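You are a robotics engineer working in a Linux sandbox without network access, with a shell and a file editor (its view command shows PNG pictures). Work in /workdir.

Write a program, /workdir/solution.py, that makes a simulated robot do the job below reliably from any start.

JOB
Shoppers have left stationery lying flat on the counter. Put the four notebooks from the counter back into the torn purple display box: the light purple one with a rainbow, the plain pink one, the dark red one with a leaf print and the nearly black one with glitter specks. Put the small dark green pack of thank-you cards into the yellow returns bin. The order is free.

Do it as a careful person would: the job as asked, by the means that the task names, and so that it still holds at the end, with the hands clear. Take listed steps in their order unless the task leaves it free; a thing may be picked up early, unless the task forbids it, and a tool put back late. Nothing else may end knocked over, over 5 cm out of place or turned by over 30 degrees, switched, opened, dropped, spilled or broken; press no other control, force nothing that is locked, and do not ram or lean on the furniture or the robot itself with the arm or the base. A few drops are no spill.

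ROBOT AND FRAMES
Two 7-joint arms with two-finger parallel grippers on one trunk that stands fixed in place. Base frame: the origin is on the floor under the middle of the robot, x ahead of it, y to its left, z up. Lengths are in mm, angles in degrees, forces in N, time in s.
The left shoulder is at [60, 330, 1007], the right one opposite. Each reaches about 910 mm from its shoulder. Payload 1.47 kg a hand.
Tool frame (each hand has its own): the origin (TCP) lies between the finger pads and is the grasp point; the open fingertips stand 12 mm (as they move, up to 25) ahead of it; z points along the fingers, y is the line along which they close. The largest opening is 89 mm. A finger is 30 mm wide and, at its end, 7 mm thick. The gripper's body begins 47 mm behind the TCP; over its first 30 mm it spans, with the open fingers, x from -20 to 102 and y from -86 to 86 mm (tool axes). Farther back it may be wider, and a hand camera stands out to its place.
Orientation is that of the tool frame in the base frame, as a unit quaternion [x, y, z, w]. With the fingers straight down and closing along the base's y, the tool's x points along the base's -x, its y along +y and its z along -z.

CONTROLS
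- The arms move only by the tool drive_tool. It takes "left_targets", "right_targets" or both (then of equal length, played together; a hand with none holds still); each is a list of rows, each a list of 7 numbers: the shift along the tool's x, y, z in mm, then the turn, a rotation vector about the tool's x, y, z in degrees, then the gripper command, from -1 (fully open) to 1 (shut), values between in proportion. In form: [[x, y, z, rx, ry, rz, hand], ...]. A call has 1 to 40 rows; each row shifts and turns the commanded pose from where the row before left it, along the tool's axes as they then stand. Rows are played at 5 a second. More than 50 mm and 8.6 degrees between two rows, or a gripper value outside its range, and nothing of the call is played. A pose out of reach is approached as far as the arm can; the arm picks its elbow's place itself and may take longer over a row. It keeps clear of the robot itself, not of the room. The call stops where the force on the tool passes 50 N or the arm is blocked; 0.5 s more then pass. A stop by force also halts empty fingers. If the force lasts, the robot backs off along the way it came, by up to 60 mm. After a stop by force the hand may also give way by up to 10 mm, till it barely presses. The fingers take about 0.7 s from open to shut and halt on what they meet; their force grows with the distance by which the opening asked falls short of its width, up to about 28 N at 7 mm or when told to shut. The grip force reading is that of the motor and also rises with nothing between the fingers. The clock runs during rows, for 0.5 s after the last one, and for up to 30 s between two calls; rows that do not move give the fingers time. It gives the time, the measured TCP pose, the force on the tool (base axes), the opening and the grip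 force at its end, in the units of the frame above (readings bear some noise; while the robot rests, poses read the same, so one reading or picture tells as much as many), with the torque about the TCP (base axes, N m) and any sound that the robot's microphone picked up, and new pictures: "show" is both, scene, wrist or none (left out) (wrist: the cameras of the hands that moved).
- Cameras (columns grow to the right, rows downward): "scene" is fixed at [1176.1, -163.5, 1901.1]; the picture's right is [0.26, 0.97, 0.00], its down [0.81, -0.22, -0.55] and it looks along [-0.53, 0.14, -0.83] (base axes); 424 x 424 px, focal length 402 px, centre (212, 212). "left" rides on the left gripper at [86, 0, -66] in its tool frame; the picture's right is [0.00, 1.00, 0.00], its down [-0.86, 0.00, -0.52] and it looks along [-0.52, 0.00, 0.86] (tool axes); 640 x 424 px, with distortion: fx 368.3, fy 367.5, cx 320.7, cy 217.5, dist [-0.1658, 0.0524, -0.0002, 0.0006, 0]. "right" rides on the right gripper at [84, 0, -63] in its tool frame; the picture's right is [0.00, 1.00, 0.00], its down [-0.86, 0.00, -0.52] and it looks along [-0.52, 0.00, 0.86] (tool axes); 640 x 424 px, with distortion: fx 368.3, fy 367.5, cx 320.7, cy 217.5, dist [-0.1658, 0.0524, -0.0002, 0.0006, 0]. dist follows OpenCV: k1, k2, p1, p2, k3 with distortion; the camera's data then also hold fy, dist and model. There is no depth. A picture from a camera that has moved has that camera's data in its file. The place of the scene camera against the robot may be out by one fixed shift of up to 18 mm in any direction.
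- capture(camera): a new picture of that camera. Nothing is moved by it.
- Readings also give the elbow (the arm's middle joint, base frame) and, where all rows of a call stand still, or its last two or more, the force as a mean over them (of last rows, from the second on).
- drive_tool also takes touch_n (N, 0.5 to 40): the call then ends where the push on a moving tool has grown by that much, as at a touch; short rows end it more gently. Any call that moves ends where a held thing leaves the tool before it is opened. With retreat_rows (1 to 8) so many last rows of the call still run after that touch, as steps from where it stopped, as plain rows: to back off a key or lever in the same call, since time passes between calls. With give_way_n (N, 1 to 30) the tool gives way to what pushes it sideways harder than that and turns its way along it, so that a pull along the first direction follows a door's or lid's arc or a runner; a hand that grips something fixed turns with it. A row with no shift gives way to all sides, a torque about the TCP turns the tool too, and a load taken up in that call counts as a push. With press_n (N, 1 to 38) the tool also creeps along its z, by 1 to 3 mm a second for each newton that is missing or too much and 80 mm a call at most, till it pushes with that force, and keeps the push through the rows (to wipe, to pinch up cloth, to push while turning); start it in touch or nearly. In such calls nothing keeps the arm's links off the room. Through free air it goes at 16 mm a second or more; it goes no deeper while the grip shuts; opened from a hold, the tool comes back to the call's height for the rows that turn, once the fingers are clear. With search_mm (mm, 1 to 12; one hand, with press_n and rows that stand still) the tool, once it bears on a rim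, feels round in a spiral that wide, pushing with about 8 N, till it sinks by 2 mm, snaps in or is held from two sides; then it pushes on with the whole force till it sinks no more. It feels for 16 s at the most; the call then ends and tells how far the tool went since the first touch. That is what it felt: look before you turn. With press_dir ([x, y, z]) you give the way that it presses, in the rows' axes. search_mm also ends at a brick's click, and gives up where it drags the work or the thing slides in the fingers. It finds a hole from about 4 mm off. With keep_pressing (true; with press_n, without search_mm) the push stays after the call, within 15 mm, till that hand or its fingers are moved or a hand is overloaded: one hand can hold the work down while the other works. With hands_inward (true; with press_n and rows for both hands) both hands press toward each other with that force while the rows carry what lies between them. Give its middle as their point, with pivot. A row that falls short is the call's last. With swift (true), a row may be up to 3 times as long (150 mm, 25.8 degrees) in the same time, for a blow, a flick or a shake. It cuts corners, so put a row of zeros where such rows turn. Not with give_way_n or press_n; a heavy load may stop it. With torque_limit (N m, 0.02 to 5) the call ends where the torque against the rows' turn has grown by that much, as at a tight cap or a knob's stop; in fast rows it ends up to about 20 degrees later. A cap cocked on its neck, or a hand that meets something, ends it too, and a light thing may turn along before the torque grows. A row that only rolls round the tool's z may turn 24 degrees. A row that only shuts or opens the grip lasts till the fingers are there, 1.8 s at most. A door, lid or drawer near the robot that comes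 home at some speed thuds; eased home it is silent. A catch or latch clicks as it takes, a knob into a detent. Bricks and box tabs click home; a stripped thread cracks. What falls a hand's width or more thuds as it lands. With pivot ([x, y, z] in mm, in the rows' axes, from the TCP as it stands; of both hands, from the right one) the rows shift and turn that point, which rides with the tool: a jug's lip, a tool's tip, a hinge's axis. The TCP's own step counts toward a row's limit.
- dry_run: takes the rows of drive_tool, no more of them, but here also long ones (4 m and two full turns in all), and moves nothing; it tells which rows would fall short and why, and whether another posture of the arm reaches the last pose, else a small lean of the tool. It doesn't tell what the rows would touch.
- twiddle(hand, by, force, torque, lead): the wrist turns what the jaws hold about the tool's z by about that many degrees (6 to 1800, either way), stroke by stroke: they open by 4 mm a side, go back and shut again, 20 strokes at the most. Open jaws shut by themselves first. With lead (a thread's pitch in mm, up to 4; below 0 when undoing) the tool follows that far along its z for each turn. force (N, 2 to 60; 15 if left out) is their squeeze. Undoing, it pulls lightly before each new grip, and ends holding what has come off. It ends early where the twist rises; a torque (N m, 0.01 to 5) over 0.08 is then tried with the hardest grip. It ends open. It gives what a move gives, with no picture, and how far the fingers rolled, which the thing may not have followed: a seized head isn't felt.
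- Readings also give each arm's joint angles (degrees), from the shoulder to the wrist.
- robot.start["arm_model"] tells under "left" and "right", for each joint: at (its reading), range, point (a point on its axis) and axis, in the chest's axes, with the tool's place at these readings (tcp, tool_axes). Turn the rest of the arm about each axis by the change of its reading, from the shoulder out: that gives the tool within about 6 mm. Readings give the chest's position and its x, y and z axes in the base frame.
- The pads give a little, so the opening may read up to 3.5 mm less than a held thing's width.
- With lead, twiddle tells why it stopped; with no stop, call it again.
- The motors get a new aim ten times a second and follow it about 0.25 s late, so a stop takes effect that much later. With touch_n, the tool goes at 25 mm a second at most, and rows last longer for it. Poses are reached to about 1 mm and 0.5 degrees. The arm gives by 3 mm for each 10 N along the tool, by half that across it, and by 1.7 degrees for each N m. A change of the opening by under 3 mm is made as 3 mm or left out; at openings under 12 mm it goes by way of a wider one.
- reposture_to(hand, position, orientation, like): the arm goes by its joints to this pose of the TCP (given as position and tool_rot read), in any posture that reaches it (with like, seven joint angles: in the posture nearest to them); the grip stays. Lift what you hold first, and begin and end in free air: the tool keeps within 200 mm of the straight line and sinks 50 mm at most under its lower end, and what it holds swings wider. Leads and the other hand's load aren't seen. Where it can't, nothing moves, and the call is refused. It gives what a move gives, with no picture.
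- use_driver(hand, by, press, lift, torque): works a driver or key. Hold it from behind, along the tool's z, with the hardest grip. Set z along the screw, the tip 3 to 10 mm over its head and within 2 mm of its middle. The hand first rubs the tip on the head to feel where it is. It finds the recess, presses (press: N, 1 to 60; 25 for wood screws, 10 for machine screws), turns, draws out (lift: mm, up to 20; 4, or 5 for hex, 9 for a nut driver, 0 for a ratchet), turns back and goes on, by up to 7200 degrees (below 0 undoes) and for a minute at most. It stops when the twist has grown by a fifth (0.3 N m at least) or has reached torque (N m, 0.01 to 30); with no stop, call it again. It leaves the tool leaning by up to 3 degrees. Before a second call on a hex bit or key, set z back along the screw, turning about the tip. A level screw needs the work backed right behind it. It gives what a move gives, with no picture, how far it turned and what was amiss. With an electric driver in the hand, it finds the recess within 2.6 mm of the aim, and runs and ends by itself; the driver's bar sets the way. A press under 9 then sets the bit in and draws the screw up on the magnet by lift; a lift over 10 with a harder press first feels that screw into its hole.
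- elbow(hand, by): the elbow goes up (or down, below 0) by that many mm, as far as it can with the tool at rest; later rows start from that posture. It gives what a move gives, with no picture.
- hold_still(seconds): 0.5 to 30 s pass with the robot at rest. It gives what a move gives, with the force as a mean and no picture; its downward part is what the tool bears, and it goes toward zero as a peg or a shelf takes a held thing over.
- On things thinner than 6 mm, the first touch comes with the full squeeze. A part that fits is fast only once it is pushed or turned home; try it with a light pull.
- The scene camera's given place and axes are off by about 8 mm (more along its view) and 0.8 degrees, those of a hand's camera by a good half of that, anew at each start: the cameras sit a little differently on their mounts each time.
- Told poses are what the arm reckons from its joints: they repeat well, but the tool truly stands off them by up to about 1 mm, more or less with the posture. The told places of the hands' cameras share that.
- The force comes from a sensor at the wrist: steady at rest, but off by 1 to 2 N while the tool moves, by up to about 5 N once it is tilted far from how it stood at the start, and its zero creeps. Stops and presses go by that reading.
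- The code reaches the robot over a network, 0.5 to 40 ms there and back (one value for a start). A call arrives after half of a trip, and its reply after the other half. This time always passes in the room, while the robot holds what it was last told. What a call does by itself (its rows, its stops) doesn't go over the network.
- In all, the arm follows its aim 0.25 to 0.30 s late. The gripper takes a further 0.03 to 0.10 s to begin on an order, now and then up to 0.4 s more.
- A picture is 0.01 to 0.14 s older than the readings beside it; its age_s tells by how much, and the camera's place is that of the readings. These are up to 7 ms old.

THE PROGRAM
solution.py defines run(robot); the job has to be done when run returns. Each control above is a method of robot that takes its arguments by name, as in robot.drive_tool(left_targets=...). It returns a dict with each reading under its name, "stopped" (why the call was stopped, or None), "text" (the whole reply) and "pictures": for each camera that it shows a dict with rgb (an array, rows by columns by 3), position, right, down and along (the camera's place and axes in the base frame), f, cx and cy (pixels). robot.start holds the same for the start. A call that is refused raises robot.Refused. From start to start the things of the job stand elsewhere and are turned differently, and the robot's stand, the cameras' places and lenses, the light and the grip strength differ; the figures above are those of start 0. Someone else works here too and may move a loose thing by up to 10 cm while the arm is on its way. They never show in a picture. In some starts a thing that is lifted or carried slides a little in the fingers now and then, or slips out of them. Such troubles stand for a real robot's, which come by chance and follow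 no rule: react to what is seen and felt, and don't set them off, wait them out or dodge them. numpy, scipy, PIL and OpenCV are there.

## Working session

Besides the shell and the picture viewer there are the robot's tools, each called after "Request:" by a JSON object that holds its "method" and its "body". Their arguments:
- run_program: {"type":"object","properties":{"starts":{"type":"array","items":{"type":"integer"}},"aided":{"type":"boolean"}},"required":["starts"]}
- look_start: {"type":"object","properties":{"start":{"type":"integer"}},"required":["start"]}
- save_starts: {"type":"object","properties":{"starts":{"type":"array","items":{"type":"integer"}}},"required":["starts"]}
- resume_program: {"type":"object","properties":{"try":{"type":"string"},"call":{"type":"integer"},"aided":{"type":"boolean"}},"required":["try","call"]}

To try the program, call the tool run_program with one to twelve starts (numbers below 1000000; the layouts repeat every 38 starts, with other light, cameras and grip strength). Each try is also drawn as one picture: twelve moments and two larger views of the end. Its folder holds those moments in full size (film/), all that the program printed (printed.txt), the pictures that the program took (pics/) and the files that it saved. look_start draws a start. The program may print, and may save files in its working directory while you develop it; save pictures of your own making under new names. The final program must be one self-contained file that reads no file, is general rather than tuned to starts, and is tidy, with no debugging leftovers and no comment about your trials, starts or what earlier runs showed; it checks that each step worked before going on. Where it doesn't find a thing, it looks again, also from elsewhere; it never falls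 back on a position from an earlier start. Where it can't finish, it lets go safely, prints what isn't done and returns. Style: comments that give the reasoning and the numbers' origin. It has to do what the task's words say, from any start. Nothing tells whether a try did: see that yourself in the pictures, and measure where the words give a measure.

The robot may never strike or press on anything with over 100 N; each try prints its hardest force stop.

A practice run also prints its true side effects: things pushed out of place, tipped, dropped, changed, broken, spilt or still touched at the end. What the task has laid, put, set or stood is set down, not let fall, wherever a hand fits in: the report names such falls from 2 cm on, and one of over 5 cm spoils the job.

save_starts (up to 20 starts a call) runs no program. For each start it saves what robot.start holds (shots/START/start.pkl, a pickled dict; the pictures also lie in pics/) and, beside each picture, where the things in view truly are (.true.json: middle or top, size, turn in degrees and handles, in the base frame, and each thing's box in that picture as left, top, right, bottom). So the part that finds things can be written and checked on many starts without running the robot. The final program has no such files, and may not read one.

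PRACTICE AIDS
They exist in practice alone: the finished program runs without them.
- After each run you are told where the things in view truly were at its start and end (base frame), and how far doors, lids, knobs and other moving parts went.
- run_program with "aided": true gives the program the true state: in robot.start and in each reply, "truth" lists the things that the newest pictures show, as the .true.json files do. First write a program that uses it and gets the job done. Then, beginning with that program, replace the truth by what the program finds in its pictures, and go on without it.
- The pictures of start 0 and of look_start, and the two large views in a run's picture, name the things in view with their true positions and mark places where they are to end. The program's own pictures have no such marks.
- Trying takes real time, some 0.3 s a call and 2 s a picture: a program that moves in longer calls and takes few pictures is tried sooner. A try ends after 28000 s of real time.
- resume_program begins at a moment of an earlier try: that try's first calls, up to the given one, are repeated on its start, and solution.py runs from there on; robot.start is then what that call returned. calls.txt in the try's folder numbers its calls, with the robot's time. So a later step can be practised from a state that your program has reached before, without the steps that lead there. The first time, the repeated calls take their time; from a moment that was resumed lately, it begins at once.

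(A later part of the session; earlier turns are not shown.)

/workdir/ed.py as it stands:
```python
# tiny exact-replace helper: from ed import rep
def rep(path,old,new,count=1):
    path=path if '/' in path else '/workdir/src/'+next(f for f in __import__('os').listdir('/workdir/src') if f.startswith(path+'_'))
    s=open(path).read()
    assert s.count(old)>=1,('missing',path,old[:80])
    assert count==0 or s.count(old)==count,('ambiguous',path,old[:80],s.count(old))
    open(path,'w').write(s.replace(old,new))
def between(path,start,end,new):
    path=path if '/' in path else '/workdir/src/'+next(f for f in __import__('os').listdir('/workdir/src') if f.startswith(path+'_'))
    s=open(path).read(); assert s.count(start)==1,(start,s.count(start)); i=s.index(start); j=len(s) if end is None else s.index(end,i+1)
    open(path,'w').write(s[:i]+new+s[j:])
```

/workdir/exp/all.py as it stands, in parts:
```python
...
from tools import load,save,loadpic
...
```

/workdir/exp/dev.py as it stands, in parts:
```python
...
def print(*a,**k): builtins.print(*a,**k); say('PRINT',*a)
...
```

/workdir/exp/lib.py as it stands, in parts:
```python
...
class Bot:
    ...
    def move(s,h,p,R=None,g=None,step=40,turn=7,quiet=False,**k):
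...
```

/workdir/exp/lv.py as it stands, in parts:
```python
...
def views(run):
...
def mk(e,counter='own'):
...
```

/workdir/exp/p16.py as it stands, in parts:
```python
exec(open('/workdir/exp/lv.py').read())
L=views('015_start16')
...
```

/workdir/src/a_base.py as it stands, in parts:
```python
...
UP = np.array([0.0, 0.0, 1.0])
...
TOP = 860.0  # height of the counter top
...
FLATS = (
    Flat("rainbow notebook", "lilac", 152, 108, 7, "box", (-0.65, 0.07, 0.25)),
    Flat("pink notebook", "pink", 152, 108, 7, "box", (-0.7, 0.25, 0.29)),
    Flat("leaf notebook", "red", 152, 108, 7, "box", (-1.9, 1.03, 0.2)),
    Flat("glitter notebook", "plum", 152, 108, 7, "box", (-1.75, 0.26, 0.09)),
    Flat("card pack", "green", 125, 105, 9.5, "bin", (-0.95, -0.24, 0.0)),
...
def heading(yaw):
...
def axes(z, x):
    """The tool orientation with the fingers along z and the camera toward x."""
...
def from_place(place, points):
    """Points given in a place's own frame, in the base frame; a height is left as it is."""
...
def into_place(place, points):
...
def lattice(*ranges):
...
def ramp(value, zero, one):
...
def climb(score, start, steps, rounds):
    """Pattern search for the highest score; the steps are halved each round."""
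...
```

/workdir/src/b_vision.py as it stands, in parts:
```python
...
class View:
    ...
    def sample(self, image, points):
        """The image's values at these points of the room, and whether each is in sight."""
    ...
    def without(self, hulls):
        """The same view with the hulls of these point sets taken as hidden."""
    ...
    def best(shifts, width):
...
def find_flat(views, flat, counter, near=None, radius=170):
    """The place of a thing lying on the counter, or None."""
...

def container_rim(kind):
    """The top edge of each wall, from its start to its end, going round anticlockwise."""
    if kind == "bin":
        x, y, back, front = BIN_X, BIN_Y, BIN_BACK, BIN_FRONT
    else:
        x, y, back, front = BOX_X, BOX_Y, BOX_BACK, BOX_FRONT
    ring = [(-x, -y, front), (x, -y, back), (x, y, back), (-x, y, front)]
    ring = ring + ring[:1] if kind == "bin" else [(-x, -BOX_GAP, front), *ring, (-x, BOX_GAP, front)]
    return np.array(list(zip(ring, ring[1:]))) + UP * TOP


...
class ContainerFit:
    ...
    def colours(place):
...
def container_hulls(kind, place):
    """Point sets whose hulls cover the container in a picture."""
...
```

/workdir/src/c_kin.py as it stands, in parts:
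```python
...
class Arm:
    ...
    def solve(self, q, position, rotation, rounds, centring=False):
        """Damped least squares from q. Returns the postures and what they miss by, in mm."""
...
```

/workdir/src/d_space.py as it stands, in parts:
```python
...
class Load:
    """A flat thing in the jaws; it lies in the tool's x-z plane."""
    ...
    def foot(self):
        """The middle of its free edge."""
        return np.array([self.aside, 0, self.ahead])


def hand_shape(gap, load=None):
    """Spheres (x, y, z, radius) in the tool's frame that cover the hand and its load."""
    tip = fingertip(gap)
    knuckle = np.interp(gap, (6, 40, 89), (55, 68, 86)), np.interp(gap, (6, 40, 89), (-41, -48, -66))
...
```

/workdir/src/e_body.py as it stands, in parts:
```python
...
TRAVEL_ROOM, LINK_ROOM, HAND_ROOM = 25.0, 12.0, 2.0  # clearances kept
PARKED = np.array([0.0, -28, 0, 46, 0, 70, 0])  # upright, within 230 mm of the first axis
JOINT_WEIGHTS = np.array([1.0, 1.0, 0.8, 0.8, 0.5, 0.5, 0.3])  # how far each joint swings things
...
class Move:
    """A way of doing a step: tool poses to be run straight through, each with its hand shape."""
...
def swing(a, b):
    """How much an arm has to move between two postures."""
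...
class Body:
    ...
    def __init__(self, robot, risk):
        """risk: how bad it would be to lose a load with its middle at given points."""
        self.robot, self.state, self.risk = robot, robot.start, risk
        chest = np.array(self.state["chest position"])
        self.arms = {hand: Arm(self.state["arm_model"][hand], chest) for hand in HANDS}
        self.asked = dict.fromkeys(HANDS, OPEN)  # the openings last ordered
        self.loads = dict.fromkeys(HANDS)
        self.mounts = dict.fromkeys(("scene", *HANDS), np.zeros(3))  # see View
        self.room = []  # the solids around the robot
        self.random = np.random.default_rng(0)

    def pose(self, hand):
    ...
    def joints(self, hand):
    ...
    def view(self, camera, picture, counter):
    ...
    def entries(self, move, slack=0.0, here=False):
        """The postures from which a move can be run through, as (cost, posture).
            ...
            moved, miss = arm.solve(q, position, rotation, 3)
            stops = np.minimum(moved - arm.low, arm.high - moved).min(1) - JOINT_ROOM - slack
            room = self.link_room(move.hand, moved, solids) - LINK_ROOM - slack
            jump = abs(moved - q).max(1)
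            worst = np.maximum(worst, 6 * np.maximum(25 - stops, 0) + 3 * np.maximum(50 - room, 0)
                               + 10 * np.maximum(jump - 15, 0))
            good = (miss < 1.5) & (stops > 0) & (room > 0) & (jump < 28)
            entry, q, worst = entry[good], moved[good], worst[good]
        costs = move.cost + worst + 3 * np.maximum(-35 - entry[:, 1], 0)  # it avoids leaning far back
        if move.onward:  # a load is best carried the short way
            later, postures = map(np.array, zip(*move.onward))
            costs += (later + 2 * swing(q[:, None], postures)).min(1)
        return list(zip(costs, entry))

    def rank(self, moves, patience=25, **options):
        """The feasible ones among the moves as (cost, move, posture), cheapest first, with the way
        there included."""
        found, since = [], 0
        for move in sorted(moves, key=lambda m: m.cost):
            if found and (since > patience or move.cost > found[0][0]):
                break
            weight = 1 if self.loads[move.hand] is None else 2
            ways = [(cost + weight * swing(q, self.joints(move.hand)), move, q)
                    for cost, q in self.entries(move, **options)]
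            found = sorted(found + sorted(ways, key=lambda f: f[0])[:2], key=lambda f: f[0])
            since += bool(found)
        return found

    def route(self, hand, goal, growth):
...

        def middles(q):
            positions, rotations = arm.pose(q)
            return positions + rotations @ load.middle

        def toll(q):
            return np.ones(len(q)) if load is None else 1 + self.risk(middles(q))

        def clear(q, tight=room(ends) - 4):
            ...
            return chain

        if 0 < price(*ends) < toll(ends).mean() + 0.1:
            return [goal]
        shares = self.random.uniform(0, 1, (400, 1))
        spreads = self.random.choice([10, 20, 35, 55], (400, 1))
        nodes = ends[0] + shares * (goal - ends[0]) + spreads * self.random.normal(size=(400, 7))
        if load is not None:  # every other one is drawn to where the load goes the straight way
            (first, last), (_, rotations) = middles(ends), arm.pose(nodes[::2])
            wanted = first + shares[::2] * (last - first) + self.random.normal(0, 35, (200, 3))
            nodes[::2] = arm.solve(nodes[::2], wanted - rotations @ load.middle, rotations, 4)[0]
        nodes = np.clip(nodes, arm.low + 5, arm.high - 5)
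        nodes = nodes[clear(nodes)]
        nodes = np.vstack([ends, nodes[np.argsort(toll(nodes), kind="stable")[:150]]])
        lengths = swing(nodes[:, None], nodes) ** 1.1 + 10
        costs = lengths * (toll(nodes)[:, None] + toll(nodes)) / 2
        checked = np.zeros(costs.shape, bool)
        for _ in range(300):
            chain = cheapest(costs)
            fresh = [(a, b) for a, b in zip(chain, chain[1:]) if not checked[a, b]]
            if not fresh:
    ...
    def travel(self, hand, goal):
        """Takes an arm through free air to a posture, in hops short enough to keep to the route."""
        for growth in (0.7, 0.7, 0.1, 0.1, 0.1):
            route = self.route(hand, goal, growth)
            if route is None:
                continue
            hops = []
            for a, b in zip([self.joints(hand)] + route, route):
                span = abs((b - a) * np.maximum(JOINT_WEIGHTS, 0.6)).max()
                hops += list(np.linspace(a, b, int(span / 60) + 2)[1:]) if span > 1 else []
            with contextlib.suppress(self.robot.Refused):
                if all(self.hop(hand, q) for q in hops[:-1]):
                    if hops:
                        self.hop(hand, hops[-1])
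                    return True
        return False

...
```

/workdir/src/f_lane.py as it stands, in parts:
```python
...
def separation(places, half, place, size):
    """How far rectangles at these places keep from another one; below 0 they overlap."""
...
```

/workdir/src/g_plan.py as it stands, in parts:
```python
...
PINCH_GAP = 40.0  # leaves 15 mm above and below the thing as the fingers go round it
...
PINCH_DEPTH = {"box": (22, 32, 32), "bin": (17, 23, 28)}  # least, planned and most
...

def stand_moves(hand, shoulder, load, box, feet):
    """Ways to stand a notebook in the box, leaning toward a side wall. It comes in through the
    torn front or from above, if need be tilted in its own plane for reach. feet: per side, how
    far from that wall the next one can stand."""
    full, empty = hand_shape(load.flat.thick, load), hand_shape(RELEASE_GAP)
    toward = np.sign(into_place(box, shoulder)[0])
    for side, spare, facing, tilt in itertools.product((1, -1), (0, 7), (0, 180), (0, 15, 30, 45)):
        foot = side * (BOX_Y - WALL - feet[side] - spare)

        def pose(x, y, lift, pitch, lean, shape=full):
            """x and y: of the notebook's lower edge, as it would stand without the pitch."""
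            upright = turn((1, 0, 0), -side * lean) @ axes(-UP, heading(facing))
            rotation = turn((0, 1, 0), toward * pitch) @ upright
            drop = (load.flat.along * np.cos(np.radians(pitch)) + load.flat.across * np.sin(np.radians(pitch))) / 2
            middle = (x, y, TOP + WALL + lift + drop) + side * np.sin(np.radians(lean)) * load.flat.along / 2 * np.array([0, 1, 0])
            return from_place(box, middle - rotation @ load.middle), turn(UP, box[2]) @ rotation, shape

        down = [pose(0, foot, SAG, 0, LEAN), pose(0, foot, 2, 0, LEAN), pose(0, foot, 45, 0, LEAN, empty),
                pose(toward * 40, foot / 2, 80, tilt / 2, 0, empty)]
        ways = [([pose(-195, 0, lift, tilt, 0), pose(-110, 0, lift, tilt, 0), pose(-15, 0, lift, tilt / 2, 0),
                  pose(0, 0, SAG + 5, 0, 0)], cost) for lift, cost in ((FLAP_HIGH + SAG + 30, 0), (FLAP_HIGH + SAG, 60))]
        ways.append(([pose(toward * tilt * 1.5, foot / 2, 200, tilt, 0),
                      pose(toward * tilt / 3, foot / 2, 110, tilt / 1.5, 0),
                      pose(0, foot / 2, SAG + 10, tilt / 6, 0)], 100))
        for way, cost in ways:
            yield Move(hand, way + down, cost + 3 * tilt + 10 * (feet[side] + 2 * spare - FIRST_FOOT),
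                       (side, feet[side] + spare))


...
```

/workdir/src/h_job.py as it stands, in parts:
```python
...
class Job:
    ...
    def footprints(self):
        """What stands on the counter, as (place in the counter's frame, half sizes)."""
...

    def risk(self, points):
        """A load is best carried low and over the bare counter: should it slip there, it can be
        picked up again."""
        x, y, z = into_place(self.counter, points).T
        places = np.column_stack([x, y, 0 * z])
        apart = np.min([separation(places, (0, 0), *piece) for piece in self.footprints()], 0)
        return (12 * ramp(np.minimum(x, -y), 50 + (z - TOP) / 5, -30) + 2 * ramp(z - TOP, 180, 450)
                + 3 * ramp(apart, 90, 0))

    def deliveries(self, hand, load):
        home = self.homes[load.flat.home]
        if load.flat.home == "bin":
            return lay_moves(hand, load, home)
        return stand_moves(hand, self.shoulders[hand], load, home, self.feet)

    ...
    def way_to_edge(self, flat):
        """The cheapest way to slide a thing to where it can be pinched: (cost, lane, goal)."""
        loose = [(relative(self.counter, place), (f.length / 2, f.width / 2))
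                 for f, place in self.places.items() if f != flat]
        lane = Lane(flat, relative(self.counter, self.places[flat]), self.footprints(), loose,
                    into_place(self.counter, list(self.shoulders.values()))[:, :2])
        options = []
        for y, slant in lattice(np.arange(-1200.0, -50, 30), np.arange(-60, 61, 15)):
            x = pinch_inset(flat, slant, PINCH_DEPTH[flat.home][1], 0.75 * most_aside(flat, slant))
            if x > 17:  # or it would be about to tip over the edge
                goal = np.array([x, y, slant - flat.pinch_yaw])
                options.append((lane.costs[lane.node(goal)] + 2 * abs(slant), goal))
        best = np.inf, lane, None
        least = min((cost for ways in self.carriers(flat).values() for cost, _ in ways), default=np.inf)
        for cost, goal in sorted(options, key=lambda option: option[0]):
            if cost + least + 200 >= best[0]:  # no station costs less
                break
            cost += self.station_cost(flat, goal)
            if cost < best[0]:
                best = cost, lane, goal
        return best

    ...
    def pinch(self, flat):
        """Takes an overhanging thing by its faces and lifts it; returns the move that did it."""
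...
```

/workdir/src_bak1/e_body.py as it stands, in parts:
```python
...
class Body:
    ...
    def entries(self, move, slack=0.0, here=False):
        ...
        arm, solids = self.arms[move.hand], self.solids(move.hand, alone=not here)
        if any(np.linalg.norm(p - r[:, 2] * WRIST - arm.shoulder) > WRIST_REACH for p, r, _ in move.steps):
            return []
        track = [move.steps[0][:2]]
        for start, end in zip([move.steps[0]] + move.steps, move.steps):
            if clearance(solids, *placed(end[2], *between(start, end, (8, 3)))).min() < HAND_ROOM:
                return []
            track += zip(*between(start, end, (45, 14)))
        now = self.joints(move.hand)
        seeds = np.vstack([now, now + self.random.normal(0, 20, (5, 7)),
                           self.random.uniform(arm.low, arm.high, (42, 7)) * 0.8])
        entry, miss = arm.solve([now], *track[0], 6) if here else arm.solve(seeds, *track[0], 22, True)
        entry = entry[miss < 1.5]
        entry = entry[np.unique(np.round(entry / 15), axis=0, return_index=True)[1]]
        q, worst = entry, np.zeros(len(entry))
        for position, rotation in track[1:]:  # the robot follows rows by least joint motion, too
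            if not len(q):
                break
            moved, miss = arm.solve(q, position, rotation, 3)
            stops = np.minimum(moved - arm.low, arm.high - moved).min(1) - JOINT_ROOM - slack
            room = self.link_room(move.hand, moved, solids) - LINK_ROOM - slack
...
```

View /workdir/o.png

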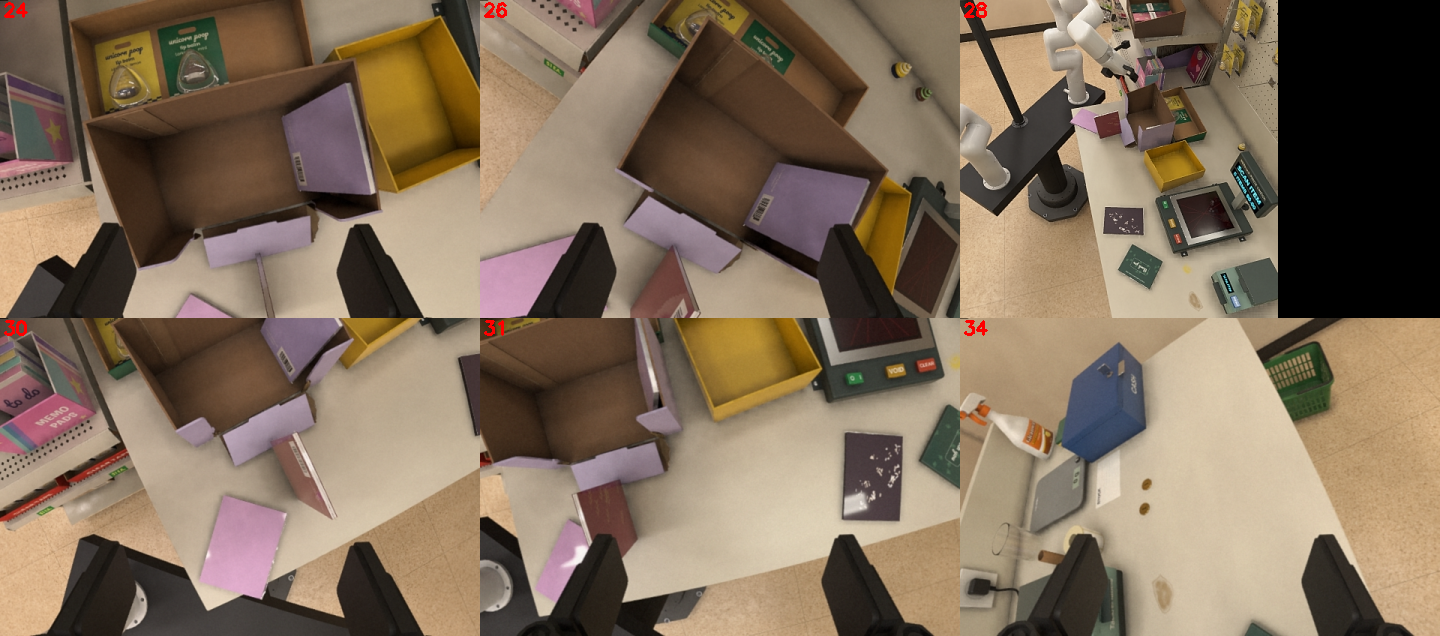

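```bash
cd /workdir && cat > /tmp/e4.py <<'EOF'
import sys; sys.path.insert(0,'/workdir')
from ed import *
# --- tame postures
rep('e','''PARKED =''','''# Beyond these joint angles the robot may answer a posture with quite another one, in a wide swing.
TAME = np.array([[-160.0, -62, -148, 10, -148, 0, -160], [160, 76, 148, 158, 148, 148, 160]])
PARKED =''')
rep('e','''        costs = move.cost + worst + 3 * np.maximum(-35 - entry[:, 1], 0)  # it avoids leaning far back
        if move.onward:  # a load is best carried the short way
            later, postures = map(np.array, zip(*move.onward))
            costs += (later + 2 * swing(q[:, None], postures)).min(1)
        return list(zip(costs, entry))
''','''        costs = move.cost + worst + 3 * np.maximum(-35 - entry[:, 1], 0)  # it avoids leaning far back
        costs += 15 * abs(entry - np.clip(entry, *TAME)).sum(1)
        if move.onward and len(q):
            later, postures = map(np.array, zip(*move.onward))
            costs += (later + self.carry_costs(move.hand, q, postures)).min(1)
        return list(zip(costs, entry))

    def carry_costs(self, hand, starts, goals):
        """For each pair of postures. A load is best carried the short way, and turned little."""
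        traces = np.einsum("aij,bij->ab", self.arms[hand].pose(starts)[1], self.arms[hand].pose(goals)[1])
        return 2 * swing(starts[:, None], goals) + 2 * np.degrees(np.arccos(np.clip((traces - 1) / 2, -1, 1)))
''')
rep('e','''            weight = 1 if self.loads[move.hand] is None else 2
            ways = [(cost + weight * swing(q, self.joints(move.hand)), move, q)
                    for cost, q in self.entries(move, **options)]
''','''            now = self.joints(move.hand)
            ways = [(cost + (swing(now, q) if self.loads[move.hand] is None
                             else self.carry_costs(move.hand, now[None], q[None]).item()), move, q)
                    for cost, q in self.entries(move, **options)]
''')
rep('h','if cost + least + 200 >= best[0]:','if cost + least + 380 >= best[0]:')
# --- risk with the load's attitude
rep('e','''        def middles(q):
            positions, rotations = arm.pose(q)
            return positions + rotations @ load.middle

        def toll(q):
            return np.ones(len(q)) if load is None else 1 + self.risk(middles(q))
''','''        def toll(q):
            return np.ones(len(q)) if load is None else 1 + self.risk(*load.at(*arm.pose(q)))
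''')
rep('e','''            (first, last), (_, rotations) = middles(ends), arm.pose(nodes[::2])
            wanted = first + shares[::2] * (last - first) + self.random.normal(0, 35, (200, 3))
            nodes[::2] = arm.solve(nodes[::2], wanted - rotations @ load.middle, rotations, 4)[0]
        nodes = np.clip(nodes, arm.low + 5, arm.high - 5)
''','''            (first, last), rotations = load.at(*arm.pose(ends))
            middles = first + shares[::2] * (last - first) + self.random.normal(0, 35, (200, 3))
            rotations = (Slerp([0, 1], Rotation.from_matrix(rotations))(shares[::2, 0])
                         * Rotation.from_rotvec(self.random.normal(0, 0.25, (200, 3)))).as_matrix()
            nodes[::2] = arm.solve(nodes[::2], middles - rotations @ load.middle, rotations, 6)[0]
        nodes = np.clip(nodes, *TAME)
''')
rep('e','"""risk: how bad it would be to lose a load with its middle at given points."""','"""risk: how bad it would be to lose a load, as a function of its poses."""')
rep('d','''        return np.array([self.aside, 0, self.ahead])
''','''        return np.array([self.aside, 0, self.ahead])

    def at(self, position, rotation):
        """Its own pose, for a pose of the tool."""
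        return position + rotation @ self.middle, rotation
''')
between('h','    def risk(self','    def deliveries','''    def risk(self, middles, rotations):
        """A load is best carried low, and so that a slip would leave it on the bare counter, where
        it can be picked up again. One that lands on an edge topples toward either face."""
        high = middles[:, 2] - TOP
        topple = rotations[:, :, 1] * (90, 90, 0)
        x, y, _ = into_place(self.counter, np.concatenate([middles + topple, middles - topple])).T
        places = np.column_stack([x, y, 0 * x])
        apart = np.min([separation(places, (0, 0), *piece) for piece in self.footprints()], 0)
        landing = 12 * ramp(np.minimum(x, -y), 60 + np.tile(high, 2) / 5, -30) + 3 * ramp(apart, 90, 0)
        return landing.reshape(2, -1).max(0) + 3 * ramp(high, 110, 400)

''')
rep('e','''                hops += list(np.linspace(a, b, int(span / 60) + 2)[1:]) if span > 1 else []''',
'''                longest = 60 if self.loads[hand] is None else 30  # short hops are slower, too
                hops += list(np.linspace(a, b, int(span / longest) + 2)[1:]) if span > 1 else []''')
rep('g','''        ways = [([pose(-195, 0, lift, tilt, 0), pose(-110, 0, lift, tilt, 0), pose(-15''','''        ways = [([pose(-205, 0, 50, tilt, 0), pose(-160, 0, lift, tilt, 0), pose(-15''')

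# --- a notebook that has landed on its edge
rep('b','''def container_rim(''','''def find_upright(view, flat, near):
    """The place of a thing that has slipped and come to stand on its free edge, or None."""
    def face(across, up):
        return lattice(np.array(across) * flat.across / 2, [0], TOP + np.array(up) * flat.along)

    inner = face(np.linspace(-0.92, 0.92, 7), np.linspace(0.04, 0.96, 9))
    sides = [face([-1.12], np.linspace(0.1, 0.9, 9)), face([1.12], np.linspace(0.1, 0.9, 9)),
             face(np.linspace(-0.9, 0.9, 9), [-0.06]), face(np.linspace(-0.9, 0.9, 9), [1.06])]
    points = np.concatenate([inner, *sides])

    def score(spots, yaw):
        """The share of its face that has the cover's colour, less that share just outside it."""
        values, seen = view.sample(view.colours[flat.colour], from_place((0, 0, yaw), points)
                                   + np.pad(spots, ((0, 0), (0, 1)))[:, None])
        shares = [(values * seen)[:, part].sum(1) / np.maximum(seen[:, part].sum(1), 0.75 * len(points[part]))
                  for part in (slice(len(inner)), slice(len(inner), None))]
        return shares[0] - 1.5 * shares[1]

    spots = near[:2] + lattice(*[np.arange(-180, 181, 8.0)] * 2)
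    starts = [(*spots[np.argmax(score(spots, yaw))], yaw) for yaw in range(0, 180, 15)]
    place, quality = max((climb(lambda p: score(p[None, :2], p[2])[0], start, (4, 4, 6), 3)
                          for start in starts), key=lambda found: found[1])
    return place if quality > 0.6 else None


def container_rim(''')
rep('g','''def stand_moves(''','''def upright_moves(hand, flat, place):
    """Ways to pinch a thing that stands on its edge, from above; the steps are those of any pinch."""
    load = Load(flat, PINCH_DEPTH[flat.home][1])
    empty, full = hand_shape(PINCH_GAP), hand_shape(flat.thick, load)
    for facing in (0, 180):
        rotation = axes(-UP, heading(place[2] + facing))
        grasp = np.array([*place[:2], TOP + flat.along / 2]) - rotation @ load.middle
        yield Move(hand, [(grasp + UP * up, rotation, shape) for up, shape in (
            (110, empty), (55, empty), (3, empty), (20, empty), (35, full), (50, full))], 0.0, (load, grasp))


def stand_moves(''')
EOF
python3 /tmp/e4.py; cat > /tmp/t.py <<'EOF'
exec(open('/workdir/exp/lv.py').read().replace('return place if quality > 0.6','XX'))
src=open('/workdir/src/b_vision.py').read(); i=src.index('def find_upright'); exec(src[i:src.index('def container_rim')].replace('return place if quality > 0.6 else None','return place,round(quality,2)'))
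L=views('021_start14')
for i in (24,26,30,31,32,58,59,8,9):
    e=L[i]; v=mk(e).without([h for k,p in e['homes'].items() for h in container_hulls(k,p)]); t=time.time()
    print(i,*find_upright(v,FLATS[2],np.array([440.,90.]) if i>20 else np.array([440,21.])),*(find_upright(v,FLATS[0],np.array([440.,21.])) if i<20 else ()),'flat',find_flat([v],FLATS[2],e['counter'],np.array([440.,90.])),round(time.time()-t,1))
EOF
OMP_NUM_THREADS=1 python3 /tmp/t.py
```

```text
24 [428.  95.  42.] 0.01 flat None 0.2
26 [439.  96.  42.] 0.5 flat None 0.2
30 [428.  92.  45.] 0.22 flat None 0.2
31 [436.  84.  48.] 0.48 flat None 0.2
32 [472.  99. 111.] 0.4 flat None 0.2
58 [532.   1.  48.] 0.5 flat [514.5  37.7 143.3] 0.2
59 [486.   46.   52.5] 0.4 flat [521.5  12.6 143.1] 0.2
8 [ 622.  -103.    10.5] 0.48 [ 553. -144.   60.] 0.17 flat None 0.3
9 [ 532.  -155.    73.5] 0.32 [444. -39.  60.] 0.5 flat [ 540.6 -108.5  205.5] 0.3
```

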